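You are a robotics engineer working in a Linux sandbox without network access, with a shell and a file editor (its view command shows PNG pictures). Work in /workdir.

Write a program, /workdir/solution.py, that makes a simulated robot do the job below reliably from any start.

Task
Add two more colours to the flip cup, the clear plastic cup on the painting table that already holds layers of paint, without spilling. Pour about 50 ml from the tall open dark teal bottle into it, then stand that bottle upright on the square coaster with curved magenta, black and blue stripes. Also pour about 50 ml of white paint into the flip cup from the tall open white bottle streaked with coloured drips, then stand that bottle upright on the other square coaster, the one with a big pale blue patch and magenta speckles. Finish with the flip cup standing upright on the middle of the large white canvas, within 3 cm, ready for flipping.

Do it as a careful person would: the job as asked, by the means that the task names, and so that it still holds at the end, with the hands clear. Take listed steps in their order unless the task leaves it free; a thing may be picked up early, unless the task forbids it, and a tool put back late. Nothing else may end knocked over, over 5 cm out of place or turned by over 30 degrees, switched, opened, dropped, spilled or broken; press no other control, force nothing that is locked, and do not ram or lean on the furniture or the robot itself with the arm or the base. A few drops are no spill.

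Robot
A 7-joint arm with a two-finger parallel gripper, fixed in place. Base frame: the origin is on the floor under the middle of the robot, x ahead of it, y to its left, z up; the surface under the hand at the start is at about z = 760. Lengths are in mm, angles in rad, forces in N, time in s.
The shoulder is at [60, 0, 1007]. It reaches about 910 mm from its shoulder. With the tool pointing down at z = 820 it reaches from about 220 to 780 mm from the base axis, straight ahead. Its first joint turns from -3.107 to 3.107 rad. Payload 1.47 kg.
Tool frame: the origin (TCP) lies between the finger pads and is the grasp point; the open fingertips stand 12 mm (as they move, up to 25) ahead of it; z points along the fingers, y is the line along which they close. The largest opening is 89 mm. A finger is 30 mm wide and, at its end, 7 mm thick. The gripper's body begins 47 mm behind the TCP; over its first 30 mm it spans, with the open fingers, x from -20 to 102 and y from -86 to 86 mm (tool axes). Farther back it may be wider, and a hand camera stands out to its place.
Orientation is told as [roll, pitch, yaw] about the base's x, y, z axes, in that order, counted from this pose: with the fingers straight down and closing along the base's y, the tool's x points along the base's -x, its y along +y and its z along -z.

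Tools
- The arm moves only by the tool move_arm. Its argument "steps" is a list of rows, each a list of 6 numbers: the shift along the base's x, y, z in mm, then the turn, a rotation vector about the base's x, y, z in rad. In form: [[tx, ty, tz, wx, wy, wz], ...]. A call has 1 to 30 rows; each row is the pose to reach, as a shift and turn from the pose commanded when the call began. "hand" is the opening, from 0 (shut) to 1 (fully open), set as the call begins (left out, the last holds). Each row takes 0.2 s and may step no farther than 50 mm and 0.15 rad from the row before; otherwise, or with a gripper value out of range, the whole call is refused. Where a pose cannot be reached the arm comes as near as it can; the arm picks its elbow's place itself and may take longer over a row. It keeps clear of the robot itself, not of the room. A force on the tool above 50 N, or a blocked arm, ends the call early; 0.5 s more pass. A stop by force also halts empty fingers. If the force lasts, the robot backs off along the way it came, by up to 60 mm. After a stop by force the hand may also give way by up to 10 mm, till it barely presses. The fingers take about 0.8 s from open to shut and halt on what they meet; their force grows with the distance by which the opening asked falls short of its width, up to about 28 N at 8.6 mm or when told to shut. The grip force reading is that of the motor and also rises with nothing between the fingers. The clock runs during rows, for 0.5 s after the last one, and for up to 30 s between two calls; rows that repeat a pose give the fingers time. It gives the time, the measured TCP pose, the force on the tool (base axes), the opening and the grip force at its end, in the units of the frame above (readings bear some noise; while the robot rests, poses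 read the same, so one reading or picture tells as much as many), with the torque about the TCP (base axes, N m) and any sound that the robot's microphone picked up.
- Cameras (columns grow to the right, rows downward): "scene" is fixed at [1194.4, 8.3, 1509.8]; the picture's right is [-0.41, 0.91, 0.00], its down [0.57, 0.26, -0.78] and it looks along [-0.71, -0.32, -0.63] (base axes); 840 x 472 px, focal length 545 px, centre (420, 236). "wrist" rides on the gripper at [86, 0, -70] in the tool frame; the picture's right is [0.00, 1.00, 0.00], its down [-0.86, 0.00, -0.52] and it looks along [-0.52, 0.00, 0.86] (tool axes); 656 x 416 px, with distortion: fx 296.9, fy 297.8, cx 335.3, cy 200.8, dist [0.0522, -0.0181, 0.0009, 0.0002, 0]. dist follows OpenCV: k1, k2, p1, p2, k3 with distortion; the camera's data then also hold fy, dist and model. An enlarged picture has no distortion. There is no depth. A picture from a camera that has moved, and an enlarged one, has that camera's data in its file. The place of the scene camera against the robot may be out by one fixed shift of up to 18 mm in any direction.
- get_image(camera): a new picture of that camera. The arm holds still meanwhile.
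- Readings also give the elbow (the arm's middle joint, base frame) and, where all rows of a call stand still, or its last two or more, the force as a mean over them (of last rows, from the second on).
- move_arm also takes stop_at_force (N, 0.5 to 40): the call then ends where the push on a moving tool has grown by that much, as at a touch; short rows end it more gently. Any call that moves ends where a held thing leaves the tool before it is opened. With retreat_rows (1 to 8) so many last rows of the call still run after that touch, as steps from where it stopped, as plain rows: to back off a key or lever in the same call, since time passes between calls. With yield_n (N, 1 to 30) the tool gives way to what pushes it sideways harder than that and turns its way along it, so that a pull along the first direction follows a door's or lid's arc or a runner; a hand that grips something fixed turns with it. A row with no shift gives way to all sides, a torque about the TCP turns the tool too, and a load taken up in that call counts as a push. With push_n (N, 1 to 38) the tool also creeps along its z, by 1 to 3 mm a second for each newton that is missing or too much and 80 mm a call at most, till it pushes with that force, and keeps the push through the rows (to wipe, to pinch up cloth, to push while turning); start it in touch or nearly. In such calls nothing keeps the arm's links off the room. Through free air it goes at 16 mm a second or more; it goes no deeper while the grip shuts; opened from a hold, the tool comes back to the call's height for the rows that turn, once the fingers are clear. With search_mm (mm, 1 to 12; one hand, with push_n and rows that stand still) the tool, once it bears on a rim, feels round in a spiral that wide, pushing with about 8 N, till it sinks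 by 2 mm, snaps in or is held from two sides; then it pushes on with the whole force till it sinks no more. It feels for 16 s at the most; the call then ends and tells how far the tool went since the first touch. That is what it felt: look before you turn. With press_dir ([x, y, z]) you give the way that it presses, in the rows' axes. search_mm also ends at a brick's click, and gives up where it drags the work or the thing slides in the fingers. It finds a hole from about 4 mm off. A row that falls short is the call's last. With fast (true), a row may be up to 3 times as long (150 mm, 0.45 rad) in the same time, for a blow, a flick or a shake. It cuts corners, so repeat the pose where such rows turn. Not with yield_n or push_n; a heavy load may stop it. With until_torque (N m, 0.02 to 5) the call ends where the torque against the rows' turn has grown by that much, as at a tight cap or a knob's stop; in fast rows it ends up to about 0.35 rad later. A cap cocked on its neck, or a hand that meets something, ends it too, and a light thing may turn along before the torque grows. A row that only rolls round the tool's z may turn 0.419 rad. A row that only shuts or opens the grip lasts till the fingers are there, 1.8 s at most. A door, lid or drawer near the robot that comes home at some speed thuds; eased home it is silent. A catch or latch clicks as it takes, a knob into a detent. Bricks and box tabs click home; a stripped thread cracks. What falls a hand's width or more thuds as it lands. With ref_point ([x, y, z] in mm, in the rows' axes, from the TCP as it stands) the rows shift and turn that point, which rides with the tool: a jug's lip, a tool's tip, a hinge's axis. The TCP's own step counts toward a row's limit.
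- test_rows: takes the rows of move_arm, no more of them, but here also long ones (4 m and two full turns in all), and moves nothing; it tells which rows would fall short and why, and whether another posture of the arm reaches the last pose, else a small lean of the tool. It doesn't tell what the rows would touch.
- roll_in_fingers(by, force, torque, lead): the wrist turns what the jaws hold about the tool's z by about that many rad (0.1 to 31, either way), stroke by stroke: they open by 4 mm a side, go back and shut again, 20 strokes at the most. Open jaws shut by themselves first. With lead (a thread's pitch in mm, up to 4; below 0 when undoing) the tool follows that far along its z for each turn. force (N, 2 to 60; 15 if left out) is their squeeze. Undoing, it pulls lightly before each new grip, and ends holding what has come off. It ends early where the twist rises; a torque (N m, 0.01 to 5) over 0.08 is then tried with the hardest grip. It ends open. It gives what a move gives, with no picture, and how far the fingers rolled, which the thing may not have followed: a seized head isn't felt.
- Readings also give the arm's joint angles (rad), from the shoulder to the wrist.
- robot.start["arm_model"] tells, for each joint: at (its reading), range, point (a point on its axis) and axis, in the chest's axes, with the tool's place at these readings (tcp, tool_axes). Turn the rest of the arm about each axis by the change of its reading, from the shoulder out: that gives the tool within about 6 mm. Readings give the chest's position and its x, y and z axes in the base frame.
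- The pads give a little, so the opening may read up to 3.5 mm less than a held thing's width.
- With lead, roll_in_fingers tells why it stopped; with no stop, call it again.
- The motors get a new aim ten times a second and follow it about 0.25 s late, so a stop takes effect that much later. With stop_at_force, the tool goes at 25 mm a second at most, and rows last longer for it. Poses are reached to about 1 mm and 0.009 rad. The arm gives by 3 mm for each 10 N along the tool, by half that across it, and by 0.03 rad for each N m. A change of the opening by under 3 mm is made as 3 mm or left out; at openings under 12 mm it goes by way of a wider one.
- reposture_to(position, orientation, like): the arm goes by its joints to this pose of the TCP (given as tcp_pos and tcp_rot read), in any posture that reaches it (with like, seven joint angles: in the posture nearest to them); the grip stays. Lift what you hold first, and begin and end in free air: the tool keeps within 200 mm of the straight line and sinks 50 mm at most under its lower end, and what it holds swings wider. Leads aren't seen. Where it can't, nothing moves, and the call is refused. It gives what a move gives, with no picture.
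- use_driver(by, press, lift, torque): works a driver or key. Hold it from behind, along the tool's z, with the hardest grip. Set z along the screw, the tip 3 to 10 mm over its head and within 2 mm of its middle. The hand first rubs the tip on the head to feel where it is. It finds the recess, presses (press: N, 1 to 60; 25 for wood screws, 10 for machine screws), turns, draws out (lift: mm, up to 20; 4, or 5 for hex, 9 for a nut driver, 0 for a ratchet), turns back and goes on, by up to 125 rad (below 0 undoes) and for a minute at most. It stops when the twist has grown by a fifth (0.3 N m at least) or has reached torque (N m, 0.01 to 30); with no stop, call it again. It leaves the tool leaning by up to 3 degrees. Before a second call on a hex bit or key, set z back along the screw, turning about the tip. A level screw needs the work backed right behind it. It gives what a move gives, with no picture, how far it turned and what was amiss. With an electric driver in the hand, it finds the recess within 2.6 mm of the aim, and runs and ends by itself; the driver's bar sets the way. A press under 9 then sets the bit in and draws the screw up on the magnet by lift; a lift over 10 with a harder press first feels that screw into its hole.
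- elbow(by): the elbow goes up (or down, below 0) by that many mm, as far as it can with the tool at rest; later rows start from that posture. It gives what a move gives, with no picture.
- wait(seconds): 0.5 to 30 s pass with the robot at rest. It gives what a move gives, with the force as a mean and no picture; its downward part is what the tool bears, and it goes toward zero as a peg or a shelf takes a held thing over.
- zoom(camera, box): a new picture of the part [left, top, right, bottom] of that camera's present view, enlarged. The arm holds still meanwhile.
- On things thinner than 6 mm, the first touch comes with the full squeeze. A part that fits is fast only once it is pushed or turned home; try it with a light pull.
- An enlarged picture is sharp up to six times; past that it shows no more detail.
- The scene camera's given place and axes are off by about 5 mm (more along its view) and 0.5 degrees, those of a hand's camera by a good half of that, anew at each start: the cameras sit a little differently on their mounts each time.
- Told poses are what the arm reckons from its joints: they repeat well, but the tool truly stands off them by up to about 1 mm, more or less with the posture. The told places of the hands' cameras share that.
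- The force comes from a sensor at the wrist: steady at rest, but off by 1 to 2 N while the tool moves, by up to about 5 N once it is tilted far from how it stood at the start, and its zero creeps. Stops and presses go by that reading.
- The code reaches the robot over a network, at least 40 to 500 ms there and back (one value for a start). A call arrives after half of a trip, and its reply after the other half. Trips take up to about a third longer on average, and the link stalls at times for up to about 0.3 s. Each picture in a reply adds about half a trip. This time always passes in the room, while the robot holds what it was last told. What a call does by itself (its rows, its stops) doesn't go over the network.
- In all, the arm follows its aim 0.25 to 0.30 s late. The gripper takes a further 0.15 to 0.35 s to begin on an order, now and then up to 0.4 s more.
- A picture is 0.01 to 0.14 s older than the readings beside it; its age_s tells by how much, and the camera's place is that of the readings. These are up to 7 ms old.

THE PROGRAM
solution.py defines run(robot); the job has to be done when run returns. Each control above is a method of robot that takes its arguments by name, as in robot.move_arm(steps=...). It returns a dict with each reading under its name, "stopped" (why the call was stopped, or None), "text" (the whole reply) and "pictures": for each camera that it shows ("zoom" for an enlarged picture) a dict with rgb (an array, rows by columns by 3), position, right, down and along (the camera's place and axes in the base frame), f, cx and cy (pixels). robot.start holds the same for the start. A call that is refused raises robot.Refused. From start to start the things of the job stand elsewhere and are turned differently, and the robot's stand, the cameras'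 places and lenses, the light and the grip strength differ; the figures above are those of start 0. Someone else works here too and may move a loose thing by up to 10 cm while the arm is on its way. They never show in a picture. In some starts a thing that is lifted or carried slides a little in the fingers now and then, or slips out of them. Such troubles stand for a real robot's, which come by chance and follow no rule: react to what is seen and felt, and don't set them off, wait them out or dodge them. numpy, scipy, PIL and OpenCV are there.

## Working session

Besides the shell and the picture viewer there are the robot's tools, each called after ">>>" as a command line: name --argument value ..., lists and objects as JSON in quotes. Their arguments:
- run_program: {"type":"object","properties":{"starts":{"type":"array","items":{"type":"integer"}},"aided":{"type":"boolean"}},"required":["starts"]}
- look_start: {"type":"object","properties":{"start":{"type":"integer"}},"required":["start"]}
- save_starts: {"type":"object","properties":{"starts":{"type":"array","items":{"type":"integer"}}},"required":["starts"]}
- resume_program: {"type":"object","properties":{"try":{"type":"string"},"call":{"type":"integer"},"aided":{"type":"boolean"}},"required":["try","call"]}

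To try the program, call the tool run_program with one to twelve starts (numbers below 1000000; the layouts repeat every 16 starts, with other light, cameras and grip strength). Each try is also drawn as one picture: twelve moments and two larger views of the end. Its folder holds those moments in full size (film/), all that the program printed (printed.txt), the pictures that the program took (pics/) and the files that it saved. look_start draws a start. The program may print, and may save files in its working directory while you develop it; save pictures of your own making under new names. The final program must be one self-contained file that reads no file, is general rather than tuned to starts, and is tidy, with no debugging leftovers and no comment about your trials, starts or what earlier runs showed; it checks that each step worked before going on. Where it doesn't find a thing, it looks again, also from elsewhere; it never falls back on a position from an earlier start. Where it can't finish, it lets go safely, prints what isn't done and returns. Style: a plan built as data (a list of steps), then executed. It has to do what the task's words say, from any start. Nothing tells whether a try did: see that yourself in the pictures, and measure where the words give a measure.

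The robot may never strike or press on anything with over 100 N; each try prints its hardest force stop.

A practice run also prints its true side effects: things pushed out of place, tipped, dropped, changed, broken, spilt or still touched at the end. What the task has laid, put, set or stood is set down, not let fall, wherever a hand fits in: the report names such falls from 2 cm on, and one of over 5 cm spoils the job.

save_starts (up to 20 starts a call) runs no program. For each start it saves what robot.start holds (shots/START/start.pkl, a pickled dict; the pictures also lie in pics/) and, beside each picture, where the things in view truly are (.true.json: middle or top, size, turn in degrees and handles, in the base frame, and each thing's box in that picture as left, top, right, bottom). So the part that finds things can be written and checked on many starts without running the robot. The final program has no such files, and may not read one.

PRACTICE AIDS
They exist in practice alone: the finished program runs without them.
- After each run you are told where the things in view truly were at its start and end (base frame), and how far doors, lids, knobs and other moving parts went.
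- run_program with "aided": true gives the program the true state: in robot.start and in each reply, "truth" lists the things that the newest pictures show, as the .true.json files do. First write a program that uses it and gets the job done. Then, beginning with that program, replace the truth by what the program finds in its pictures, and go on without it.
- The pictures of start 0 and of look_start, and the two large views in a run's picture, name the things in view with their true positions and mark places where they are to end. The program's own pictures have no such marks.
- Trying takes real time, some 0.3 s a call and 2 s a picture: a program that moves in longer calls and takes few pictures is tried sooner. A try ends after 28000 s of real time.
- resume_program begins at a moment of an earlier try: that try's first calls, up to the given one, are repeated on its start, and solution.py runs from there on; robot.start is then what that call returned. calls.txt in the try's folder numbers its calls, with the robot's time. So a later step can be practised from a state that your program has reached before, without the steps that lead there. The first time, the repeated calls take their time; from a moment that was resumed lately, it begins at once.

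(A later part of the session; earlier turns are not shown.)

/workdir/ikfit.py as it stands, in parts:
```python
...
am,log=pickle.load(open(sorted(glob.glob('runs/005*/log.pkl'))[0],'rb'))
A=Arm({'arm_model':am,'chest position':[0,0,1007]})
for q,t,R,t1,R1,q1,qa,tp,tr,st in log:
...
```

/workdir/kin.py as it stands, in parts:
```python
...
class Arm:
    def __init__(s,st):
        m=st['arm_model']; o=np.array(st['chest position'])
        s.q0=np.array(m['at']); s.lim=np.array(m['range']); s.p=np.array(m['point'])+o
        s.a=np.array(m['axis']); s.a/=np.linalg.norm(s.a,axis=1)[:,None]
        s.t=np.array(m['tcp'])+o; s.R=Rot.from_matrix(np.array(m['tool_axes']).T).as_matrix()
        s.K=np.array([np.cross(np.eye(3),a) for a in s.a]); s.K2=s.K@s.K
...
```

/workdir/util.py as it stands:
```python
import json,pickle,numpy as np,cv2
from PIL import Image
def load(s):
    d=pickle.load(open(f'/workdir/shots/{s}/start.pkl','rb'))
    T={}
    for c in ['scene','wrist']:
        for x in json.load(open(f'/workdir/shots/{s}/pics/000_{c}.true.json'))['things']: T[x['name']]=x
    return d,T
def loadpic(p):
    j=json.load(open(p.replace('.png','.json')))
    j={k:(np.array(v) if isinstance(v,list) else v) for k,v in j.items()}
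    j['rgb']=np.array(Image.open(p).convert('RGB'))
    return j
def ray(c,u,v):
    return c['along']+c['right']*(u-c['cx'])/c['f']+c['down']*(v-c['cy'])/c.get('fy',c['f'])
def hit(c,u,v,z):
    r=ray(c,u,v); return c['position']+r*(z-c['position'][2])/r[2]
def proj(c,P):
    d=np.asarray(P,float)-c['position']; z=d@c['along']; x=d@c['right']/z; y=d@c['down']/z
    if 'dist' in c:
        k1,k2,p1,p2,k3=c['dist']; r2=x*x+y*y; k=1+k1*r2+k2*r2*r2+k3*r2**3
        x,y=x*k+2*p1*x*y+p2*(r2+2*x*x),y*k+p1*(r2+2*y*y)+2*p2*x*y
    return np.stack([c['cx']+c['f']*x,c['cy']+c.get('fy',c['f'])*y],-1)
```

View /workdir/pics/a.png

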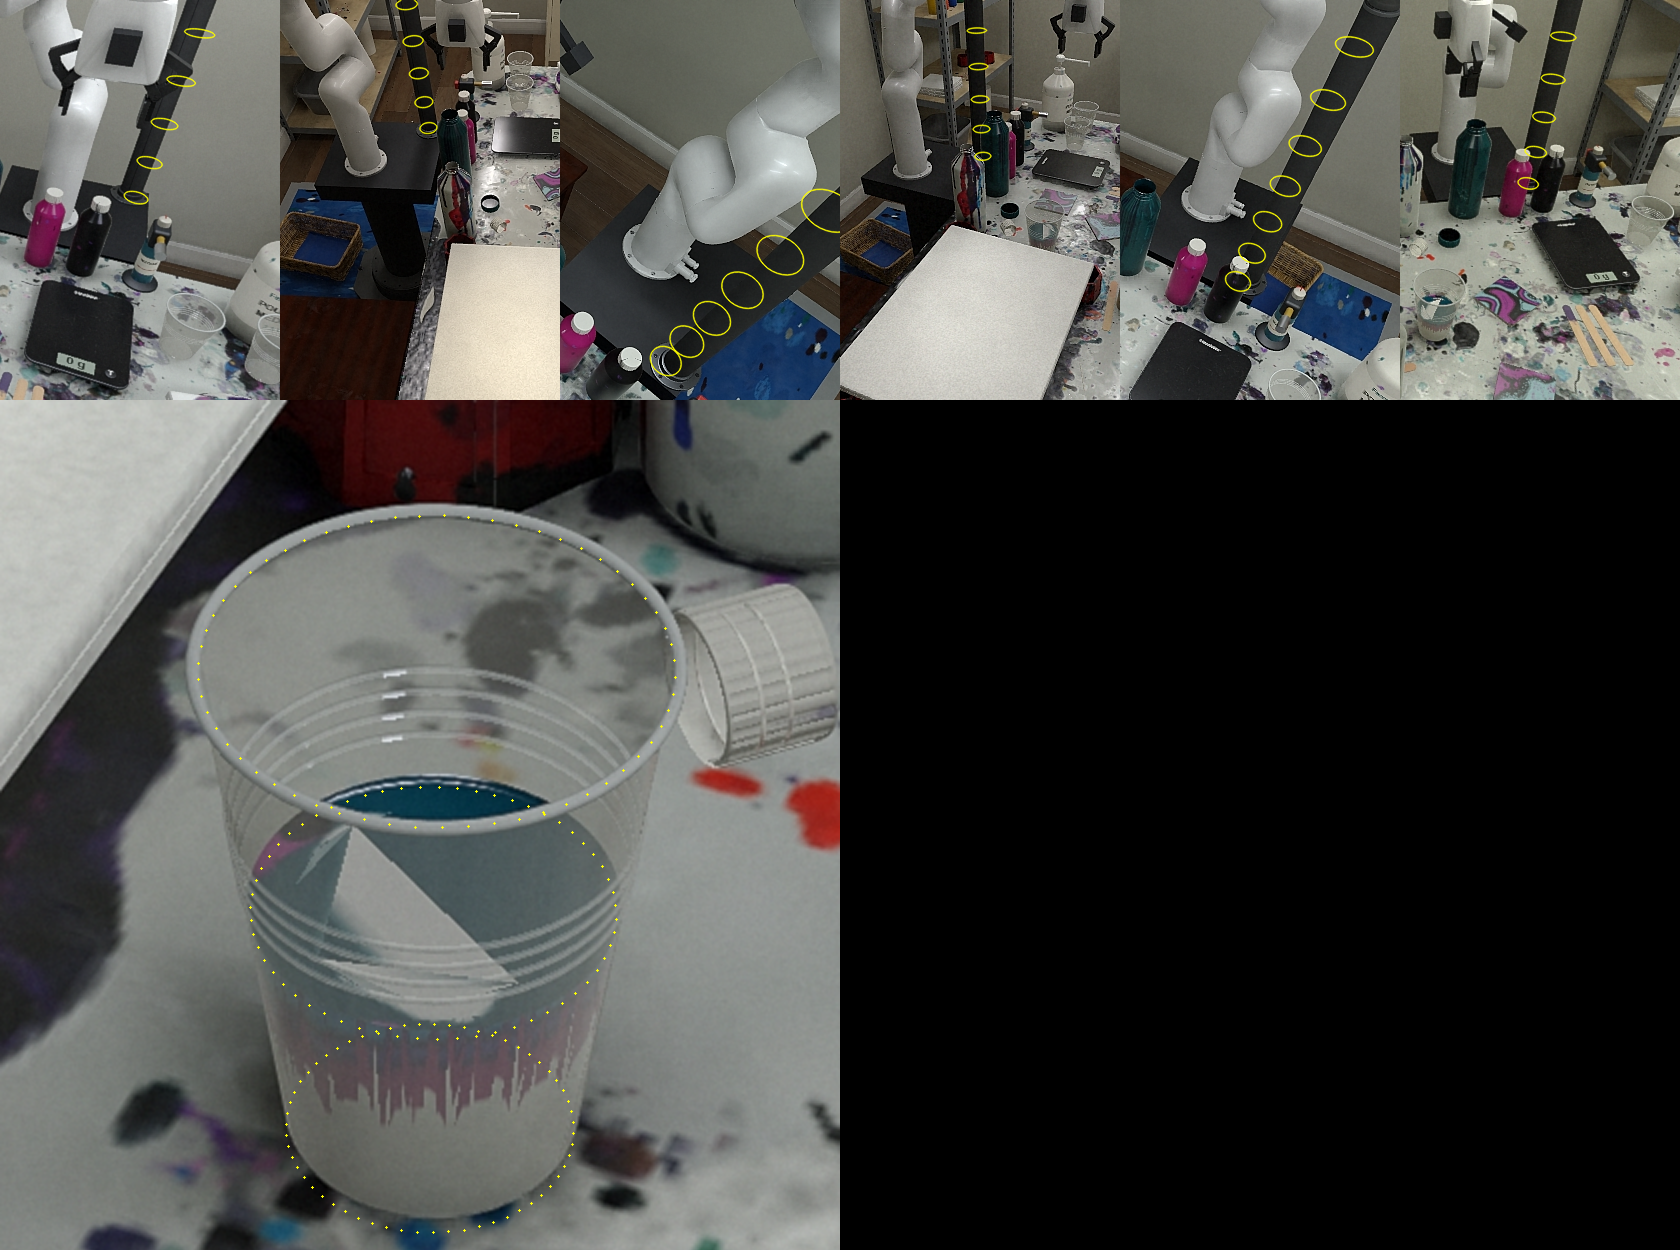

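```bash
mkdir -p /workdir/src; cd /workdir; cat > src/p0_head.py <<'E'
"""Pour two paints into the flip cup, stand the bottles on their coasters, stand the cup on the canvas.

Lengths are in mm, angles in rad, forces in N, all in the robot's base frame.
"""
from dataclasses import dataclass, field, replace

import cv2
import numpy as np
from scipy import ndimage, optimize
from scipy.spatial.transform import Rotation

TABLE = 760.0
UP = np.array([0.0, 0.0, 1.0])
TOOL_DOWN = np.diag([-1.0, 1.0, -1.0])


class Trouble(Exception):
    """A step cannot be done."""


@dataclass(frozen=True)
class Vessel:
    """A round thing: its outline as (height, radius), and where and how steeply it is gripped."""
    outline: tuple
    grip_height: float
    grip_short: float
    grip_pitch: float

    @property
    def height(self):
        return self.outline[-1][0]

    @property
    def mouth(self):
        return self.outline[-1][1]

    def radius(self, height):
        return np.interp(height, *zip(*self.outline))


TEAL, WHITE, CUP = "teal bottle", "white bottle", "flip cup"
STRIPED, SPECKLED, CANVAS = "striped coaster", "speckled coaster", "canvas"
VESSELS = {
    TEAL: Vessel(((0, 40), (195, 40), (225, 22), (245, 22)), 160, 8, 0.47),
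    WHITE: Vessel(((0, 40), (195, 40), (228, 15), (245, 15)), 160, 8, 0.47),
    CUP: Vessel(((0, 28), (120, 43), (124, 46.5)), 68, 14, 0.47),
}

E
cat > src/p1_motion.py <<'E'

# ---------------------------------------------------------------- geometry

def turn(vector):
    return Rotation.from_rotvec(vector).as_matrix()


def turn_vector(matrix):
    return Rotation.from_matrix(matrix).as_rotvec()


def heading(angle):
    return np.stack([np.cos(angle), np.sin(angle), np.zeros_like(angle)], -1)


def bearing(vector):
    return np.arctan2(vector[..., 1], vector[..., 0])


def pitched(pitch):
    """Tool axes with the fingers along +x, lowered by the pitch, and the camera on top."""
    s, c = np.sin(pitch), np.cos(pitch)
    return np.array([[s, 0, c], [0, -1, 0], [c, 0, -s]])


def pose_axes(pose):
    """A pose is (x, y, z of a vessel's foot, bearing of the fingers, tilt about that bearing)."""
    sa, ca, st, ct = np.sin(pose[..., 3]), np.cos(pose[..., 3]), np.sin(pose[..., 4]), np.cos(pose[..., 4])
    rows = [ca, -sa * ct, sa * st, sa, ca * ct, -ca * st, 0 * sa, st, ct]
    return np.stack(rows, -1).reshape(sa.shape + (3, 3))


def place_points(origin, axes, points):
    return origin[..., None, :] + points @ np.swapaxes(axes, -1, -2)


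def legs(waypoints, counts):
    """Evenly spaced poses along the legs between waypoints, without the first waypoint."""
    parts = [a[..., None, :] + (b - a)[..., None, :] * (np.arange(1, n + 1) / n)[:, None]
             for a, b, n in zip(waypoints, waypoints[1:], counts)]
    return np.concatenate(parts, -2)


@dataclass
class Grip:
    """The tool's place and axes in the frame of a vessel."""
    name: str
    offset: np.ndarray
    axes: np.ndarray

    @classmethod
    def usual(cls, name):
        vessel = VESSELS[name]
        return cls(name, np.array([-vessel.grip_short, 0.0, vessel.grip_height]), pitched(vessel.grip_pitch))

    def tool(self, pose):
        axes = pose_axes(pose)
        return pose[..., :3] + axes @ self.offset, axes @ self.axes

    def backed_off(self, pose, distance=80.0):
        """The pose moved backwards along the fingers."""
        out = np.array(pose, float)
        out[..., :3] -= distance * self.tool(pose)[1][..., 2]
        return out


class Arm:
    """Kinematics and body of the arm, for many postures at once."""

    HAND = np.array([(0, y * s, z, r) for s in (-1, 1) for y, z, r in
                     ((44, 2, 11), (46, -20, 12), (58, -42, 12), (72, -64, 14), (20, -70, 30), (14, -110, 37))]
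                    + [(x, 44 * s, 6, 9) for s in (-1, 1) for x in (-10, 10)]
                    + [(92, 0, -76, 21), (60, 0, -100, 14), (-42, 0, -96, 25), (0, 0, -150, 48)], float)

    def __init__(self, start):
        model, chest = start["arm_model"], np.array(start["chest position"])
        self.zero, self.limits = np.array(model["at"]), np.array(model["range"])
        self.points, self.tcp = np.array(model["point"]) + chest, np.array(model["tcp"]) + chest
        self.axes = np.array([np.array(a) / np.linalg.norm(a) for a in model["axis"]])
        self.tool_axes = Rotation.from_matrix(np.array(model["tool_axes"]).T).as_matrix()
        self.cross = np.array([np.cross(np.eye(3), a) for a in self.axes])
        self.shoulder = self.points[0]
        self.post = chest[:2] + (-90.0, 175.0)

    def forward(self, q):
        axes, shift = np.tile(np.eye(3), (len(q), 1, 1)), np.zeros((len(q), 3))
        points, lines = [], []
        for i, (point, k) in enumerate(zip(self.points, self.cross)):
            points.append(axes @ point + shift)
            lines.append(axes @ self.axes[i])
            angle = (q[:, i] - self.zero[i])[:, None, None]
            axes = axes @ (np.eye(3) + np.sin(angle) * k + (1 - np.cos(angle)) * (k @ k))
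            shift = points[-1] - axes @ point
        return axes @ self.tcp + shift, axes @ self.tool_axes, np.stack(points, 1), np.stack(lines, 1)

    def follow(self, q, position, axes, rounds=3):
        """The least change of the joints that reaches the tool poses, as the arm itself finds it."""
        for _ in range(rounds):
            tcp, now, points, lines = self.forward(q)
            error = np.concatenate([(position - tcp) / 1000, turn_vector(axes @ np.swapaxes(now, 1, 2))], 1)
            jacobian = np.concatenate([np.cross(lines, (tcp[:, None] - points) / 1000), lines], 2)
            step = (jacobian @ np.linalg.solve(np.swapaxes(jacobian, 1, 2) @ jacobian + 2e-5 * np.eye(6),
                                               error[..., None]))[..., 0]
            step /= np.maximum(1, np.abs(step).max(1, keepdims=True) / 0.5)
            q = np.clip(q + step, *self.limits.T)
        return q, np.abs(error).max(1) < 3e-3

    def links(self, q):
        """Balls that cover the upper arm, the forearm and the wrist: their centres and radii."""
        _, axes, p, a = self.forward(q)
        upper, fore = p[:, 2] - p[:, 1], a[:, 4]
        balls = [(p[:, 1] + 0.3 * upper + 60 * a[:, 1], 55), (p[:, 1] + 0.55 * upper + 15 * a[:, 1], 55),
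                 (p[:, 1] + 0.8 * upper, 55), (p[:, 2], 55), (p[:, 3], 55), (p[:, 3] - 80 * a[:, 3], 52),
                 (p[:, 4] - 280 * fore - 40 * a[:, 3], 55), (p[:, 4] - 225 * fore, 50), (p[:, 4] - 165 * fore, 48),
                 (p[:, 4] - 110 * fore - 35 * a[:, 5], 42), (p[:, 4] - 55 * fore - 60 * a[:, 5], 40),
                 (p[:, 4] - 60 * a[:, 5], 45), (p[:, 4] + 15 * a[:, 5], 48),
                 (p[:, 6] - 85 * axes[..., 2], 46), (p[:, 6] - 42 * axes[..., 2], 46)]
        return np.stack([b[0] for b in balls], 1), np.array([b[1] for b in balls], float)

    def stand_gap(self, points):
        """Distance from the robot's own column and post."""
        column = np.linalg.norm(points - self.shoulder, axis=-1) - 135
        below = np.linalg.norm(points[..., :2] - self.shoulder[:2], axis=-1) - 70
        column = np.where(points[..., 2] < self.shoulder[2], np.minimum(column, below), column)
        return np.minimum(column, self.post_gap(points))

    def post_gap(self, points):
        return np.linalg.norm(points[..., :2] - self.post, axis=-1) - 35


# ---------------------------------------------------------------- what is in the way

class Clutter:
    """Distances from everything that stands on the table, given as a map of heights."""

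    CELL, LAYERS = 10.0, 42

    def __init__(self, corner, heights):
        self.corner, self.heights = np.append(corner, TABLE), heights
        levels = np.arange(self.LAYERS) * self.CELL
        taken = (heights[..., None] > 12) & (levels <= heights[..., None])
        self.distance = ndimage.distance_transform_edt(~taken, sampling=self.CELL).astype(np.float32)

    def gap(self, points):
        cells = (points.reshape(-1, 3) - self.corner) / self.CELL
        return ndimage.map_coordinates(self.distance, cells.T, order=1, mode="nearest").reshape(points.shape[:-1])


@dataclass
class Layout:
    """Where the things of the job are: a vessel's foot, or the middle of a stand's top."""
    clutter: Clutter
    places: dict = field(default_factory=dict)

    def moved(self, name, place):
        return replace(self, places={**self.places, name: np.array(place[:3])})

    def gap(self, points, without=None):
        gap = self.clutter.gap(points)
        for name, vessel in VESSELS.items():
            if name != without:
                offset = points - self.places[name]
                out = np.hypot(offset[..., 0], offset[..., 1]) - vessel.radius(offset[..., 2])
                above = offset[..., 2] - vessel.height
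                gap = np.minimum(gap, np.where(above > 0, np.hypot(np.maximum(out, 0), above), out))
        return gap


def vessel_balls(vessel):
    heights = np.arange(35, vessel.height - 10, 32)
    angles = np.arange(6) * np.pi / 3
    body = [(0, 0, h, vessel.radius(h) + 2) for h in heights]
    edges = [((r - 7) * np.cos(a), (r - 7) * np.sin(a), h, 9)
             for h, r in ((9, vessel.radius(0)), (vessel.height - 9, vessel.mouth)) for a in angles]
    return np.array(body + edges)


# ---------------------------------------------------------------- planning

@dataclass
class Options:
    """Candidate motions: the posture at their end, their cost and what was chosen on the way."""
    q: np.ndarray
    pose: np.ndarray
    cost: np.ndarray
    chosen: dict = field(default_factory=dict)

    def __len__(self):
        return len(self.cost)

    def __getitem__(self, index):
        return Options(self.q[index], self.pose[index], self.cost[index], {k: v[index] for k, v in self.chosen.items()})

    def best(self, count):
        """The cheapest ones, with few from each bearing of the hand so that they stay varied."""
        order = np.argsort(self.cost)
        order = order[np.isfinite(self.cost[order])]
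        seen, keep = {}, []
        for i in order:
            key = (round(self.pose[i, 3] / 0.2), round(self.q[i, 6] / 1.0))
            seen[key] = seen.get(key, 0) + 1
            if seen[key] <= 4:
                keep.append(i)
        return self[np.array(keep[:count], int)]


def crowding(gap, wanted, least):
    return np.where(gap < least, np.inf, np.maximum(0, 1 - gap / wanted) ** 2)


class Planner:
    """Tries many random motions against the arm's model and the layout, and keeps the roomiest."""

    LIFTS = (45.0, 150.0, 275.0)
    LAST_TILT = 1.80

    def __init__(self, arm):
        self.arm, self.rng, self.effort = arm, np.random.default_rng(0), 1500

    def hand_cost(self, poses, grip, layout, loaded):
        hand = place_points(*grip.tool(poses), Arm.HAND[:, :3])
        room = np.minimum(layout.gap(hand, grip.name), hand[..., 2] - TABLE) - Arm.HAND[:, 3]
        room = np.minimum(room, self.arm.stand_gap(hand) - Arm.HAND[:, 3] - 15).min(-1)
        if loaded:
            balls = vessel_balls(VESSELS[grip.name])
            body = place_points(poses[..., :3], pose_axes(poses), balls[:, :3])
            gap = np.minimum(layout.gap(body, grip.name), self.arm.stand_gap(body) - 15) - balls[:, 3]
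            room = np.minimum(room, gap.min(-1))
        return crowding(room, 45, -2)

    def arm_cost(self, q, layout):
        centres, radii = self.arm.links(q)
        room = np.minimum(layout.gap(centres), centres[..., 2] - TABLE)
        room = np.minimum(room, self.arm.post_gap(centres))
        room[:, 8:] = np.minimum(room[:, 8:], self.arm.stand_gap(centres[:, 8:]))
        travel = np.minimum(q - self.arm.limits[:, 0], self.arm.limits[:, 1] - q).min(1)
        folded = np.minimum(2.75 - q[:, 3], 2.95 - q[:, 5])
        return (2 * crowding((room - radii).min(1), 70, 6) + crowding(travel, 0.5, 0.12)
                + crowding(folded, 0.35, 0) + crowding(q[:, 3], 0.9, 0.55))

    def track(self, options, poses, grip, layout, loaded):
        """The options carried on through their rows of poses."""
        q, cost = options.q.copy(), options.cost.copy()
        for k in range(poses.shape[1]):
            live = np.flatnonzero(np.isfinite(cost))
            cost[live] += self.hand_cost(poses[live, k], grip, layout, loaded)
        for k in range(poses.shape[1]):
            live = np.flatnonzero(np.isfinite(cost))
            if not len(live):
                break
            new, reached = self.arm.follow(q[live], *grip.tool(poses[live, k]))
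            jump = np.abs(new - q[live]).max(1)
            cost[live] += np.where(reached & (jump < 0.45), 4 * jump ** 2 + self.arm_cost(new, layout), np.inf)
            q[live] = new
        return Options(q, poses[:, -1], cost, dict(options.chosen))

    def spread(self, options, count):
        return options[self.rng.integers(len(options), size=count)]

    def pick(self, name, layout):
        """Postures in front of a vessel from which the open hand can be slid around it."""
        grip, count = Grip.usual(name), self.effort
        pose = np.column_stack([np.tile(layout.places[name], (count, 1)),
                                self.rng.uniform(-np.pi, np.pi, count), np.zeros(count)])
        before = grip.backed_off(pose)
        above = before + (0, 0, VESSELS[WHITE].height + 80 - grip.offset[2] - 40, 0, 0)
        position, axes = grip.tool(above)
        q = self.rng.uniform((-0.6, -0.3, -0.8, 0.9, -1.6, 0.0, -2.6), (0.6, 0.8, 0.8, 2.0, 1.6, 2.4, 2.6), (count, 7))
        q[:, 0] += bearing(position - self.arm.shoulder)
        q, reached = self.arm.follow(q, position, axes, 25)
        sound = reached & (np.abs(q[:, 2]) < 1.3) & (np.abs(q[:, 4]) < 2.2) & (q[:, 1] > -0.6)
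        options = Options(q, above, np.where(sound, 0.0, np.inf), {"posture": q, "pick": np.stack([above, before, pose], 1)})
        options = self.track(options, legs([above, before], [5]), grip, layout, False)
        return self.track(options, legs([before, pose], [4]), grip, layout, False)

    def carry(self, options, key, goal, lift, grip, layout):
        """Routes up to the lift, by a random point between, and down to the goal."""
        count, start = len(options), options.pose
        top, over = start.copy(), goal.copy()
        top[:, 2] = over[:, 2] = np.maximum(np.maximum(start[:, 2], goal[:, 2]), TABLE + lift)
        via = top + (over - top) * self.rng.uniform(0.25, 0.75, (count, 1))
        via[:, :2] += self.rng.normal(0, 1, (count, 2)) * self.rng.choice((10, 50, 110), (count, 1))
        via[:, 3] = top[:, 3] + (over[:, 3] - top[:, 3]) * self.rng.uniform(0.1, 0.9, count)
        route = [start, top, via, over, goal]
        options = self.track(options, legs(route, (4, 13, 13, 4)), grip, layout, True)
        options.cost += np.linalg.norm(np.diff(np.stack(route)[..., :3], axis=0), axis=2).sum(0) / 250
        options.chosen[key] = np.stack(route, 1)
        return options

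    def lifts(self, count):
        return self.rng.choice(self.LIFTS, count, p=(0.5, 0.3, 0.2))

    def pour(self, options, grip, layout):
        """Ways to bring the held bottle beside the cup and tip it all the way over."""
        options = self.spread(options, 2 * self.effort)
        count, vessel, cup = len(options), VESSELS[grip.name], layout.places[CUP]
        facing = options.pose[:, 3] + self.rng.uniform(-3.6, 3.6, count)
        way = self.rng.choice((-1.0, 1.0), count)
        tilts = np.linspace(0, self.LAST_TILT, 13)
        poses = pouring_poses(vessel, cup, facing[:, None], way[:, None], tilts)
        options.cost += self.hand_cost(poses, grip, layout, True).sum(1)
        options.chosen["pour"] = np.column_stack([facing, way])
        live = np.flatnonzero(np.isfinite(options.cost))
        if not len(live):
            return options
        live = self.rng.choice(live, self.effort)
        options = self.carry(options[live], "to cup", poses[live, 0], self.lifts(len(live)), grip, layout)
        options.cost += self.track(options, poses[live, 1:], grip, layout, True).cost - np.nan_to_num(options.cost, posinf=0)
        return options

    def stand(self, options, spot, grip, layout):
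        """Ways to carry the held vessel to a spot, set it down and draw the hand back and up."""
        options = self.spread(options, self.effort)
        count = len(options)
        outward = bearing(spot - self.arm.shoulder)
        facing = outward + self.rng.normal(0, 1, count) * self.rng.choice((0.4, 1.5), count)
        facing = options.pose[:, 3] + (facing - options.pose[:, 3] + np.pi) % (2 * np.pi) - np.pi
        goal = np.column_stack([np.tile(spot + 25 * UP, (count, 1)), facing, np.zeros(count)])
        options = self.carry(options, "to stand", goal, self.lifts(count), grip, layout)
        down = goal - (0, 0, 25, 0, 0)
        after = grip.backed_off(down)
        above = after.copy()
        above[:, 2] = TABLE + VESSELS[WHITE].height + 40 - grip.offset[2] + 30
        above[:, :3] -= 40 * heading(facing)
        options.chosen["leave"] = np.stack([down, after, above], 1)
        return self.track(options, legs([goal, down, after, above], (1, 3, 5)), grip, layout.moved(grip.name, spot), False)


def pouring_poses(vessel, cup, facing, way, tilt):
    """The bottle's pose at a tilt: its lip over the cup, its body clear of the rim and the table."""
    facing, way, tilt = np.broadcast_arrays(facing, way, tilt)
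    heights = np.linspace(vessel.height - 110, vessel.height, 23)
    radii = vessel.radius(heights) + 12 * (np.abs(heights - vessel.grip_height) < 25)
    s, c = np.sin(tilt)[..., None], np.cos(tilt)[..., None]
    short = 14 + 100 * np.clip(1 - tilt / 0.6, 0, 1)
    ahead = (heights - vessel.height) * s + (radii - vessel.mouth) * c - short[..., None]
    rise = (heights - vessel.height) * c - (radii - vessel.mouth) * s
    outside = np.maximum(0, -ahead - VESSELS[CUP].mouth)
    over_rim = (-rise + np.sqrt(np.maximum(0, 18 ** 2 - outside ** 2)) - 3 * np.maximum(0, outside - 18)).max(-1)
    over_table = 45 + vessel.height * np.cos(tilt) + (vessel.radius(0) - vessel.mouth) * np.sin(tilt) + vessel.mouth * np.sin(tilt) * 0
    lip = cup - short[..., None] * way[..., None] * heading(facing - np.pi / 2)
    lip[..., 2] = np.maximum(cup[2] + VESSELS[CUP].height + over_rim, TABLE + over_table)
    pose = np.concatenate([lip, facing[..., None], (way * tilt)[..., None]], -1)
    corner = np.stack([0 * way, -way * vessel.mouth, 0 * way + vessel.height], -1)
    pose[..., :3] -= (pose_axes(pose) @ corner[..., None])[..., 0]
    return pose

E
cat > study.py <<'E'
import sys,time
exec(open('src/p0_head.py').read()+open('src/p1_motion.py').read())
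from util import load
def truth_layout(T):
    c=T['large canvas face']; a=np.radians(c['yaw']-90); R=np.array([[np.cos(a),np.sin(a)],[-np.sin(a),np.cos(a)]])
    corner=np.array([-600.,-1000]); g=np.stack(np.meshgrid(np.arange(190),np.arange(220),indexing='ij'),-1)*10+corner
    u=(g-c['top'][:2])@R.T; H=np.zeros(u.shape[:2])
    def cyl(x,y,r,h): m=np.hypot(u[...,0]-x,u[...,1]-y)<=r+3; H[m]=np.maximum(H[m],h)
    def box(x,y,a,b,h): m=(abs(u[...,0]-x)<=a)&(abs(u[...,1]-y)<=b); H[m]=np.maximum(H[m],h)
    for y in (600,685): cyl(-192,y,29,145); cyl(-192,y,16,175)
    cyl(-183,800,45,150); box(-10,705,110,85,20); cyl(271,205,30,195); cyl(271,205,15,250); cyl(450,700,45,124); cyl(450,800,30,260); cyl(-45,865,42,95)
    cyl(-104,420,26,20); cyl(-75,339,20,35); box(0,0,178,228,80); box(195,950,130,130,75); cyl(-140,1000,80,290)
    for x in (-158,160):
        for y in (-215,220): cyl(x,y,43,62)
    P=lambda n,z: np.array([*T[n]['centre'][:2],z],float)
    return Layout(Clutter(corner,H),{TEAL:P('teal paint bottle',760),WHITE:P('white paint bottle',760),CUP:P('flip cup',760),STRIPED:P('magenta and black coaster',767),SPECKLED:P('pale blue and magenta coaster',767),CANVAS:np.array(c['top'],float)})
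if __name__=='__main__':
  np.set_printoptions(precision=2,suppress=True,linewidth=200)
  for s in map(int,sys.argv[1:]):
    d,T=load(s); L=truth_layout(T); pl=Planner(Arm(d)); t0=time.time(); out=f'{s}: '
    for name,stand in [(TEAL,STRIPED),(WHITE,SPECKLED),(CUP,CANVAS)]:
        g=Grip.usual(name); o=pl.pick(name,L); n=[np.isfinite(o.cost).sum()]; o=o.best(40); cs=[o.cost[:1]]
        if len(o) and name!=CUP: o=pl.pour(o,g,L); n.append(np.isfinite(o.cost).sum()); o=o.best(40); cs.append(o.cost[:1])
        if len(o): o=pl.stand(o,L.places[stand],g,L); n.append(np.isfinite(o.cost).sum()); o=o.best(40); cs.append(o.cost[:1])
        out+=f"| {name[:4]} {list(map(int,n))} {np.concatenate(cs).round(0)} "
        L=L.moved(name,L.places[stand])
    print(out,round(time.time()-t0),flush=True)
E
export OMP_NUM_THREADS=1; (python3 study.py 0 1 2 3 4 5 6 7 > /tmp/a.txt 2>&1 & python3 study.py 8 9 10 11 12 13 14 15 > /tmp/b.txt 2>&1; wait); cat /tmp/a.txt /tmp/b.txt
```

```text
0: | teal [153, 106, 193] [ 0. 12. 14.] | whit [351, 197, 99] [ 0. 15. 24.] | flip [139, 566] [2. 5.]  16
1: | teal [200, 32, 377] [ 1. 22. 26.] | whit [346, 50, 17] [ 0. 22. 30.] | flip [158, 617] [0. 3.]  13
2: | teal [105, 15, 33] [ 1. 34. 50.] | whit [300, 223, 75] [ 0. 15. 21.] | flip [98, 601] [1. 4.]  16
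3: | teal [113, 3, 198] [ 0. 37. 41.] | whit [313, 315, 226] [ 0. 16. 20.] | flip [112, 527] [2. 5.]  12
4: | teal [173, 48, 32] [ 1. 19. 25.] | whit [288, 0] [0.] | flip [96, 460] [1. 6.]  11
5: | teal [105, 2, 21] [ 1. 30. 32.] | whit [288, 0] [0.] | flip [102, 579] [0. 4.]  11
6: | teal [140, 0] [1.] | whit [304, 144, 74] [ 0. 15. 19.] | flip [134, 602] [1. 4.]  11
7: | teal [154, 0] [0.] | whit [303, 348, 162] [ 0. 16. 20.] | flip [111, 603] [2. 5.]  12
8: | teal [145, 115, 236] [ 1. 13. 15.] | whit [291, 7, 98] [ 0. 24. 33.] | flip [202, 144] [0. 5.]  14
9: | teal [74, 73, 19] [ 1. 19. 24.] | whit [274, 7, 191] [ 0. 17. 19.] | flip [136, 568] [0. 3.]  16
10: | teal [98, 4, 24] [ 0. 42. 45.] | whit [253, 354, 25] [ 0. 15. 23.] | flip [93, 470] [2. 5.]  14
11: | teal [98, 82, 57] [ 2. 16. 23.] | whit [289, 0] [0.] | flip [166, 527] [0. 3.]  11
12: | teal [100, 72, 1] [ 1. 24. 43.] | whit [290, 123, 131] [ 0. 15. 19.] | flip [192, 582] [1. 4.]  12
13: | teal [88, 71, 255] [ 1. 19. 22.] | whit [316, 36, 18] [ 0. 28. 37.] | flip [114, 586] [1. 4.]  12
14: | teal [107, 40, 371] [ 0. 17. 21.] | whit [342, 195, 65] [ 0. 15. 21.] | flip [109, 541] [2. 5.]  14
15: | teal [104, 11, 2] [ 1. 35. 74.] | whit [278, 213, 147] [ 0. 15. 20.] | flip [111, 605] [1. 4.]  14
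```

```bash
cd /workdir; cat > diag.py <<'E'
from study import *
np.set_printoptions(precision=2,suppress=True,linewidth=220)
for s,name in [(4,WHITE),(5,WHITE),(6,TEAL),(7,TEAL),(11,WHITE),(10,TEAL)]:
    d,T=load(s); L=truth_layout(T); pl=Planner(Arm(d)); g=Grip.usual(name)
    if name==WHITE: L=L.moved(TEAL,L.places[STRIPED])
    out=bearing(L.places[CUP]-pl.arm.shoulder); print('==',s,name,'r',np.linalg.norm((L.places[CUP]-pl.arm.shoulder)[:2]).round())
    o=pl.pick(name,L); o=o[np.isfinite(o.cost)]
    rel=(o.pose[:,3]-out+np.pi)%(2*np.pi)-np.pi
    print(' pick rel',np.unique((rel/0.2).round()*0.2), 'j7',np.percentile(o.q[:,6],[0,25,50,75,100]))
    fs=np.arange(-3.0,3.01,0.25); tilts=np.linspace(0,1.8,13)
    for way in (-1.,1.):
        row=''
        for f in fs:
            P=pouring_poses(VESSELS[name],L.places[CUP],out+f,way,tilts)
            hc=pl.hand_cost(P,g,L,True)
            if not np.isfinite(hc.sum()): row+=f' h{np.flatnonzero(~np.isfinite(hc))[0]:<3d}'; continue
            n=100; pos,ax=g.tool(np.tile(P[0],(n,1)))
            q=pl.rng.uniform((-0.6,-0.3,-0.8,0.9,-1.6,0.0,-2.6),(0.6,0.8,0.8,2.0,1.6,2.4,2.6),(n,7)); q[:,0]+=out
            q,ok=pl.arm.follow(q,pos,ax,25); ok&=(abs(q[:,2])<1.3)&(abs(q[:,4])<2.2)
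            r=pl.track(Options(q,None,np.where(ok,0,np.inf)),np.tile(P,(n,1,1)),g,L,True)
            row+=f' {r.cost.min():4.0f}' if ok.any() else '  -- '
        print(' way',int(way)%3,row)
    print('      ',''.join(f'{f:5.1f}' for f in fs))
P=pouring_poses(VESSELS[TEAL],np.array([0,0,760.]),0.,1.,tilts); print(P); print(pl.hand_cost(P,Grip.usual(TEAL),Layout(Clutter(np.array([2000,2000]),np.pad(np.ones((2,2))*20,50)),{CUP:np.array([0,0,760.]),WHITE:np.array([900,0,0])}),True))
E
python3 diag.py
```

```text
== 4 white bottle r 627.0
 pick rel [-2.8 -2.6 -2.4 -2.2 -1.8 -1.6 -1.4  0.2  0.4  0.6  0.8  1.   1.2  1.4  1.6] j7 [-2.88 -2.47 -2.39  2.41  2.89]
 way 2   --   --   --   --  h0   h0   h0   h0   h0   h0   h0   h2   h4   h8    inf  inf  inf  inf  --   --   --   --   --   --   -- 
 way 1   --   --   --   --   --   --   --   --   inf  inf  inf h6   h3   h2   h0   h0   h0   h0   h0   h0   h0    --   --   --   -- 
        -3.0 -2.8 -2.5 -2.2 -2.0 -1.8 -1.5 -1.2 -1.0 -0.8 -0.5 -0.2  0.0  0.2  0.5  0.8  1.0  1.2  1.5  1.8  2.0  2.2  2.5  2.8  3.0
== 5 white bottle r 541.0
 pick rel [-3.  -2.8 -2.6 -2.4 -2.2 -1.6 -1.4  0.2  0.4  0.6  0.8  1.   1.2  1.4  1.6  1.8] j7 [-2.92 -2.52 -2.43  2.54  2.92]
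 way 2   --   --   --  h0   h0   h0   h0   h0   h0   h0   h1   h3   h4   h8    inf  inf  inf  inf  inf  --   --   --   --   --   -- 
 way 1   --   --   --   --   --   --   inf  inf  inf  inf h10  h4   h3   h1   h0   h0   h0   h0   h0   h0   h0    inf  --   --   -- 
        -3.0 -2.8 -2.5 -2.2 -2.0 -1.8 -1.5 -1.2 -1.0 -0.8 -0.5 -0.2  0.0  0.2  0.5  0.8  1.0  1.2  1.5  1.8  2.0  2.2  2.5  2.8  3.0
== 6 teal bottle r 552.0
 pick rel [-3.2 -3.  -2.8 -2.6 -2.4 -2.2 -2.   1.4  1.6  2.4  2.6  2.8  3.   3.2] j7 [-2.93 -2.83 -2.56  2.78  2.93]
 way 2   --   --   --   inf  inf   12    7 h3   h0   h0   h0   h0   h0   h0   h0   h1   h0   h6    inf  --   --   --   --   --   -- 
 way 1  h0   h0   h0   h0   h0    --   inf  inf  inf  inf  inf  inf  inf  inf h12  h7   h6   h0   h0   h0   h0   h0   h5   h5   h1  
        -3.0 -2.8 -2.5 -2.2 -2.0 -1.8 -1.5 -1.2 -1.0 -0.8 -0.5 -0.2  0.0  0.2  0.5  0.8  1.0  1.2  1.5  1.8  2.0  2.2  2.5  2.8  3.0
== 7 teal bottle r 579.0
 pick rel [-3.2 -3.  -2.8 -2.6 -2.4 -2.2 -2.  -1.8  1.2  1.4  1.6  2.4  2.6  2.8  3.   3.2] j7 [-2.93 -2.82 -2.65 -2.42  2.93]
 way 2   --   --   --   inf  inf  inf h1   h0   h0   h0   h0   h0   h0   h0   h0   h0   h0   h0   h0   h0    --   --   --   --   -- 
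 way 1  h0   h0   h0   h0   h0   h0   h0   h0    inf  inf  inf  inf  inf h8   h5   h2   h0   h0   h0   h0   h0   h0   h0   h0   h0  
        -3.0 -2.8 -2.5 -2.2 -2.0 -1.8 -1.5 -1.2 -1.0 -0.8 -0.5 -0.2  0.0  0.2  0.5  0.8  1.0  1.2  1.5  1.8  2.0  2.2  2.5  2.8  3.0
== 11 white bottle r 687.0
 pick rel [-2.8 -2.6 -2.4 -1.8 -1.6 -1.4 -1.2  0.4  0.6  0.8  1.   1.2  1.4  1.6  1.8  2. ] j7 [-2.91 -2.53 -2.43  2.44  2.92]
 way 2   --   --   --  h1   h0   h0   h0   h0   h0   h0   h3   h4   h0   h0   h5   h5   h0    --  h0    --   --   --   --   --   -- 
 way 1  h0   h0   h5   h6    --   --   --   --   inf  inf h8   h4   h1   h0   h0   h0   h0   h0   h0    inf  --   --   --  h6   h0  
        -3.0 -2.8 -2.5 -2.2 -2.0 -1.8 -1.5 -1.2 -1.0 -0.8 -0.5 -0.2  0.0  0.2  0.5  0.8  1.0  1.2  1.5  1.8  2.0  2.2  2.5  2.8  3.0
== 10 teal bottle r 548.0
 pick rel [-1.6 -1.4  1.8  2.   2.2  2.4  2.6] j7 [-2.88 -2.66 -2.6  -2.51  2.88]
 way 2   --   --   --   inf  inf    9 h3   h0   h0   h0   h0   h0   h0   h0   h0   h0   h0   h0    inf  --   --   --   --   --   -- 
 way 1  h0   h0   h0   h0   h0   h0    inf  inf  inf  inf  inf  inf  inf h12  h6   h3   h0   h0   h0   h0   h0   h1   h2   h0   h0  
        -3.0 -2.8 -2.5 -2.2 -2.0 -1.8 -1.5 -1.2 -1.0 -0.8 -0.5 -0.2  0.0  0.2  0.5  0.8  1.0  1.2  1.5  1.8  2.0  2.2  2.5  2.8  3.0
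[[ -0.   136.   805.     0.     0.  ]
 [ -0.   147.37 810.98   0.     0.15]
 [ -0.   157.42 816.82   0.     0.3 ]
 [ -0.   165.38 822.4    0.     0.45]
 [ -0.   170.49 827.59   0.     0.6 ]
 [ -0.   197.1  832.27   0.     0.75]
 [ -0.   219.59 836.33   0.     0.9 ]
 [ -0.   237.47 855.16   0.     1.05]
 [ -0.   250.32 872.51   0.     1.2 ]
 [ -0.   257.87 893.42   0.     1.35]
 [ -0.   259.94 920.75   0.     1.5 ]
 [ -0.   256.49 950.07   0.     1.65]
 [ -0.   247.59 979.53   0.     1.8 ]]
[inf inf inf inf inf inf inf inf inf inf inf inf inf]
```

```bash
cd /workdir; python3 - <<'E'
s=open('src/p1_motion.py').read()
a=s.index('def pose_axes'); b=s.index('def place_points')
s=s[:a]+'''def pose_axes(pose):
    """A pose is (x, y, z of a vessel's foot, bearing of the fingers, tilt about and across that bearing)."""
    flat = pose.reshape(-1, 6)
    axes = turn(flat[:, 3:4] * UP) @ turn(np.column_stack([flat[:, 4:], np.zeros(len(flat))]))
    return axes.reshape(pose.shape[:-1] + (3, 3))


def upright(foot, facing):
    """Poses of a vessel that stands on a point, one for each bearing of the fingers."""
    pose = np.zeros(np.shape(facing) + (6,))
    pose[..., :3], pose[..., 3] = foot, facing
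    return pose


def raised(pose, by):
    return pose + np.multiply.outer(by, (0, 0, 1, 0, 0, 0))


'''+s[b:]
a=s.index('    def pick(self'); 
s=s[:a]+'''    def pick(self, name, layout):
        """Postures over a vessel from which the open hand can be brought down and slid around it."""
        grip, count = Grip.usual(name), self.effort
        pose = upright(layout.places[name], self.rng.uniform(-np.pi, np.pi, count))
        before = grip.backed_off(pose)
        above = raised(before, SAFE_HEIGHT - grip.tool(before)[0][:, 2])
        position, axes = grip.tool(above)
        q = self.rng.uniform((-0.6, -0.3, -0.8, 0.9, -1.6, 0.0, -2.6), (0.6, 0.8, 0.8, 2.0, 1.6, 2.4, 2.6), (count, 7))
        q[:, 0] += bearing(position - self.arm.shoulder)
        q, reached = self.arm.follow(q, position, axes, 25)
        sound = reached & (np.abs(q[:, 2]) < 1.3) & (np.abs(q[:, 4]) < 2.2) & (q[:, 1] > -0.6)
        route = [above, before, pose]
        options = Options(q, above, np.where(sound, 0.0, np.inf), {"posture": q, "pick": np.stack(route, 1)})
        return self.track(options, legs(route, (5, 4)), grip, layout, False)

    def carry(self, options, key, goal, lift, grip, layout):
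        """Routes up to the lift, by a random point between, and down to the goal."""
        count, start = len(options), options.pose
        top, over = start.copy(), goal.copy()
        top[:, 2] = np.maximum(start[:, 2], TABLE + lift)
        over[:, 2] = np.maximum(goal[:, 2], TABLE + lift)
        via = top + (over - top) * self.rng.uniform(0.25, 0.75, (count, 1))
        via[:, :2] += self.rng.normal(0, 1, (count, 2)) * self.rng.choice((10, 50, 110), (count, 1))
        via[:, 2] = np.maximum(top[:, 2], over[:, 2]) if key == "to stand" else via[:, 2]
        via[:, 3] = top[:, 3] + (over[:, 3] - top[:, 3]) * self.rng.uniform(0.1, 0.9, count)
        route = [start, top, via, over, goal]
        options = self.track(options, legs(route, (4, 13, 13, 4)), grip, layout, True)
        options.cost += np.linalg.norm(np.diff(np.stack(route)[..., :3], axis=0), axis=2).sum(0) / 250
        options.chosen[key] = np.stack(route, 1)
        return options

    def lifts(self, count):
        return self.rng.choice(self.LIFTS, count, p=(0.4, 0.35, 0.25))

    def pour(self, options, grip, layout):
        """Ways to bring the held bottle beside the cup and tip it all the way over."""
        count, vessel, cup = self.effort, VESSELS[grip.name], layout.places[CUP]
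        outward = bearing(cup - self.arm.shoulder)
        style = np.column_stack([outward + self.rng.uniform(-2.6, 2.6, count),
                                 self.rng.choice((-1, 1), count) * self.rng.uniform(0.8, 1.7, count),
                                 self.lifts(count), self.rng.choice((45.0, 110.0), count)])
        tilts = np.linspace(0, self.LAST_TILT, 13)
        poses = pouring_poses(vessel, cup, style[:, None], tilts)
        q = np.tile((outward, 0.3, 0, 1.4, 0, 0.6, 0), (count, 1))
        turned = (style[:, 0] - outward)[:, None] * (0, 0, 0, 0, -0.3, 0, 0.8)
        q, reached = self.arm.follow(q + turned, *grip.tool(poses[:, 0]), 20)
        trial = self.track(Options(q, poses[:, 0], np.where(reached, 0.0, np.inf)), poses, grip, layout, True)
        good = np.argsort(trial.cost)[:min(150, np.isfinite(trial.cost).sum())]
        if not len(good):
            return options[good]
        options, good = self.spread(options, count), self.rng.choice(good, count)
        style, poses = style[good], poses[good]
        laps = 2 * np.pi * np.round((options.q[:, 6] * 0 + options.pose[:, 3] - outward) / (2 * np.pi) + self.rng.normal(0, 0.1, count))
        style[:, 0] += laps
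        poses[..., 3] += laps[:, None]
        options.chosen["pour"] = style
        options = self.carry(options, "to cup", poses[:, 0], np.maximum(self.lifts(count), 0), grip, layout)
        options.cost = self.track(options, poses[:, 1:], grip, layout, True).cost
        options.cost += (style[:, 3] - 45) / 40 + 4 * np.maximum(0, np.cos(style[:, 1])) ** 2
        return options

    def stand(self, options, spot, grip, layout):
        """Ways to carry the held vessel to a spot, set it down and draw the hand back and up."""
        options = self.spread(options, self.effort)
        count = len(options)
        outward = bearing(spot - self.arm.shoulder)
        facing = outward + self.rng.normal(0, 1, count) * self.rng.choice((0.4, 1.5), count)
        facing = options.pose[:, 3] + (facing - options.pose[:, 3] + np.pi) % (2 * np.pi) - np.pi
        down = upright(spot, facing)
        goal = raised(down, 25)
        options = self.carry(options, "to stand", goal, self.lifts(count), grip, layout)
        after = grip.backed_off(down)
        above = raised(after, SAFE_HEIGHT - grip.tool(after)[0][:, 2])
        above[:, :3] -= 30 * heading(facing)
        options.chosen["leave"] = np.stack([down, after, above], 1)
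        return self.track(options, legs([goal, down, after, above], (1, 3, 5)), grip, layout.moved(grip.name, spot), False)


def pouring_poses(vessel, cup, style, tilt):
    """The bottle's pose at a tilt: its lip over the cup, its body clear of the rim and the table.

    The style is the bearing of the fingers, the way of the pour from that bearing,
    and how high the bottle's foot is kept at first and later on.
    """
    facing, way, first, later, tilt = np.broadcast_arrays(*np.moveaxis(style, -1, 0), tilt)
    early = np.clip(1 - tilt / 0.8, 0, 1)
    short = 14 + np.where(first > VESSELS[CUP].height + 20, 0, 130) * early
    heights = np.linspace(vessel.height - 110, vessel.height, 23)
    radii = vessel.radius(heights) + 12 * (np.abs(heights - vessel.grip_height) < 25)
    s, c = np.sin(tilt)[..., None], np.cos(tilt)[..., None]
    ahead = (heights - vessel.height) * s + (radii - vessel.mouth) * c - short[..., None]
    rise = (heights - vessel.height) * c - (radii - vessel.mouth) * s
    outside = np.maximum(0, -ahead - VESSELS[CUP].mouth)
    over_rim = (np.sqrt(np.maximum(0, 18 ** 2 - outside ** 2)) - 3 * np.maximum(0, outside - 18) - rise).max(-1)
    over_table = (later + (first - later) * early + vessel.height * np.cos(tilt)
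                  + (vessel.radius(0) - vessel.mouth) * np.sin(tilt))
    pose = upright(cup - short[..., None] * heading(facing + way), facing)
    pose[..., 2] = np.maximum(cup[2] + VESSELS[CUP].height + over_rim, TABLE + over_table)
    pose[..., 4], pose[..., 5] = -tilt * np.sin(way), tilt * np.cos(way)
    lip = vessel.mouth * heading(way) + vessel.height * UP
    pose[..., :3] -= (pose_axes(pose) @ lip[..., None])[..., 0]
    return pose

'''
s=s.replace('''        out = np.array(pose, float)''','''        out = np.array(pose, float)''')
open('src/p1_motion.py','w').write(s)
s=open('src/p0_head.py').read().replace("TABLE = 760.0\n","TABLE = 760.0\nSAFE_HEIGHT = TABLE + 310\n"); open('src/p0_head.py','w').write(s)
E
sed -i 's/out+=f"| {name\[:4\]}/out+=(str(o.chosen["pour"][0,1:]) if len(o) and name!=CUP else "")+f"| {name[:4]}/' study.py
export OMP_NUM_THREADS=1; (python3 study.py 0 1 2 3 4 5 6 7 > /tmp/a.txt 2>&1 & python3 study.py 8 9 10 11 12 13 14 15 > /tmp/b.txt 2>&1; wait); cat /tmp/a.txt /tmp/b.txt
```

```text
0: [  1.38 275.    45.  ]| teal [153, 518, 216] [0. 7. 9.] [ -1.4 275.   45. ]| whit [373, 882, 306] [ 0.  7. 13.] | flip [111, 442] [2. 5.]  16
1: [ -1.05 275.    45.  ]| teal [200, 351, 350] [ 1. 11. 14.] [  1.19 275.   110.  ]| whit [350, 805, 99] [ 0.  9. 11.] | flip [168, 563] [0. 3.]  16
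2: [  1.37 275.   110.  ]| teal [105, 200, 86] [ 1. 14. 21.] [ -1.42 275.    45.  ]| whit [331, 1093, 116] [0. 6. 9.] | flip [119, 456] [1. 4.]  17
3: [ -1.39 275.    45.  ]| teal [115, 731, 421] [ 0.  8. 10.] [ -1.42 275.    45.  ]| whit [341, 983, 516] [0. 6. 8.] | flip [149, 414] [2. 5.]  17
4: [ -1.05 275.    45.  ]| teal [174, 322, 97] [ 1. 11. 13.] [  0.86 150.   110.  ]| whit [291, 25, 187] [ 0. 16. 21.] | flip [101, 481] [1. 5.]  14
5: [  0.97 150.    45.  ]| teal [105, 18, 6] [ 1. 28. 48.] [ 0.92 45.   45.  ]| whit [303, 16, 226] [ 0. 18. 20.] | flip [126, 565] [0. 4.]  14
6: [ -0.98 275.    45.  ]| teal [142, 467, 137] [ 1.  9. 13.] [ -1.18 275.    45.  ]| whit [316, 1197, 186] [0. 6. 8.] | flip [162, 563] [1. 4.]  19
7: [ -1.01 275.   110.  ]| teal [158, 448, 165] [ 0.  9. 13.] [ -1.42 275.    45.  ]| whit [319, 929, 236] [0. 6. 8.] | flip [132, 397] [3. 5.]  16
8: [  1.48 275.    45.  ]| teal [145, 425, 274] [ 1.  8. 10.] [  0.87 275.   110.  ]| whit [326, 39, 230] [ 0. 14. 22.] | flip [195, 187] [0. 5.]  13
9: [ -1.52  45.   110.  ]| teal [73, 215, 23] [ 1. 11. 16.] [ -1.45 275.   110.  ]| whit [304, 265, 255] [ 0. 11. 13.] | flip [141, 501] [0. 3.]  15
10: [ -1.44 275.    45.  ]| teal [103, 539, 295] [ 0.  8. 10.] [ -1.31 275.    45.  ]| whit [303, 1118, 66] [ 0.  6. 11.] | flip [112, 431] [2. 5.]  17
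11: [  1.5 275.  110. ]| teal [100, 153, 70] [ 2. 10. 19.] [ -1.16 275.   110.  ]| whit [319, 183, 258] [ 0. 14. 18.] | flip [179, 543] [0. 3.]  15
12: [  1. 275.  45.]| teal [100, 277, 2] [ 1. 13. 44.] [ -1.4 275.   45. ]| whit [302, 1238, 301] [0. 6. 8.] | flip [229, 563] [1. 4.]  16
13: [ -1.25 275.   110.  ]| teal [90, 233, 301] [ 1. 12. 17.] [ -1.42 275.    45.  ]| whit [334, 1144, 91] [ 0. 12. 15.] | flip [123, 477] [1. 4.]  16
14: [ -1.01 275.   110.  ]| teal [108, 317, 349] [ 0. 11. 14.] [ -1.42 275.    45.  ]| whit [361, 967, 112] [0. 8. 9.] | flip [124, 466] [1. 4.]  18
15: [ -1.39 275.   110.  ]| teal [111, 392, 102] [ 1.  8. 11.] [ -1.31 275.    45.  ]| whit [308, 1183, 270] [0. 6. 9.] | flip [123, 539] [1. 4.]  16
```

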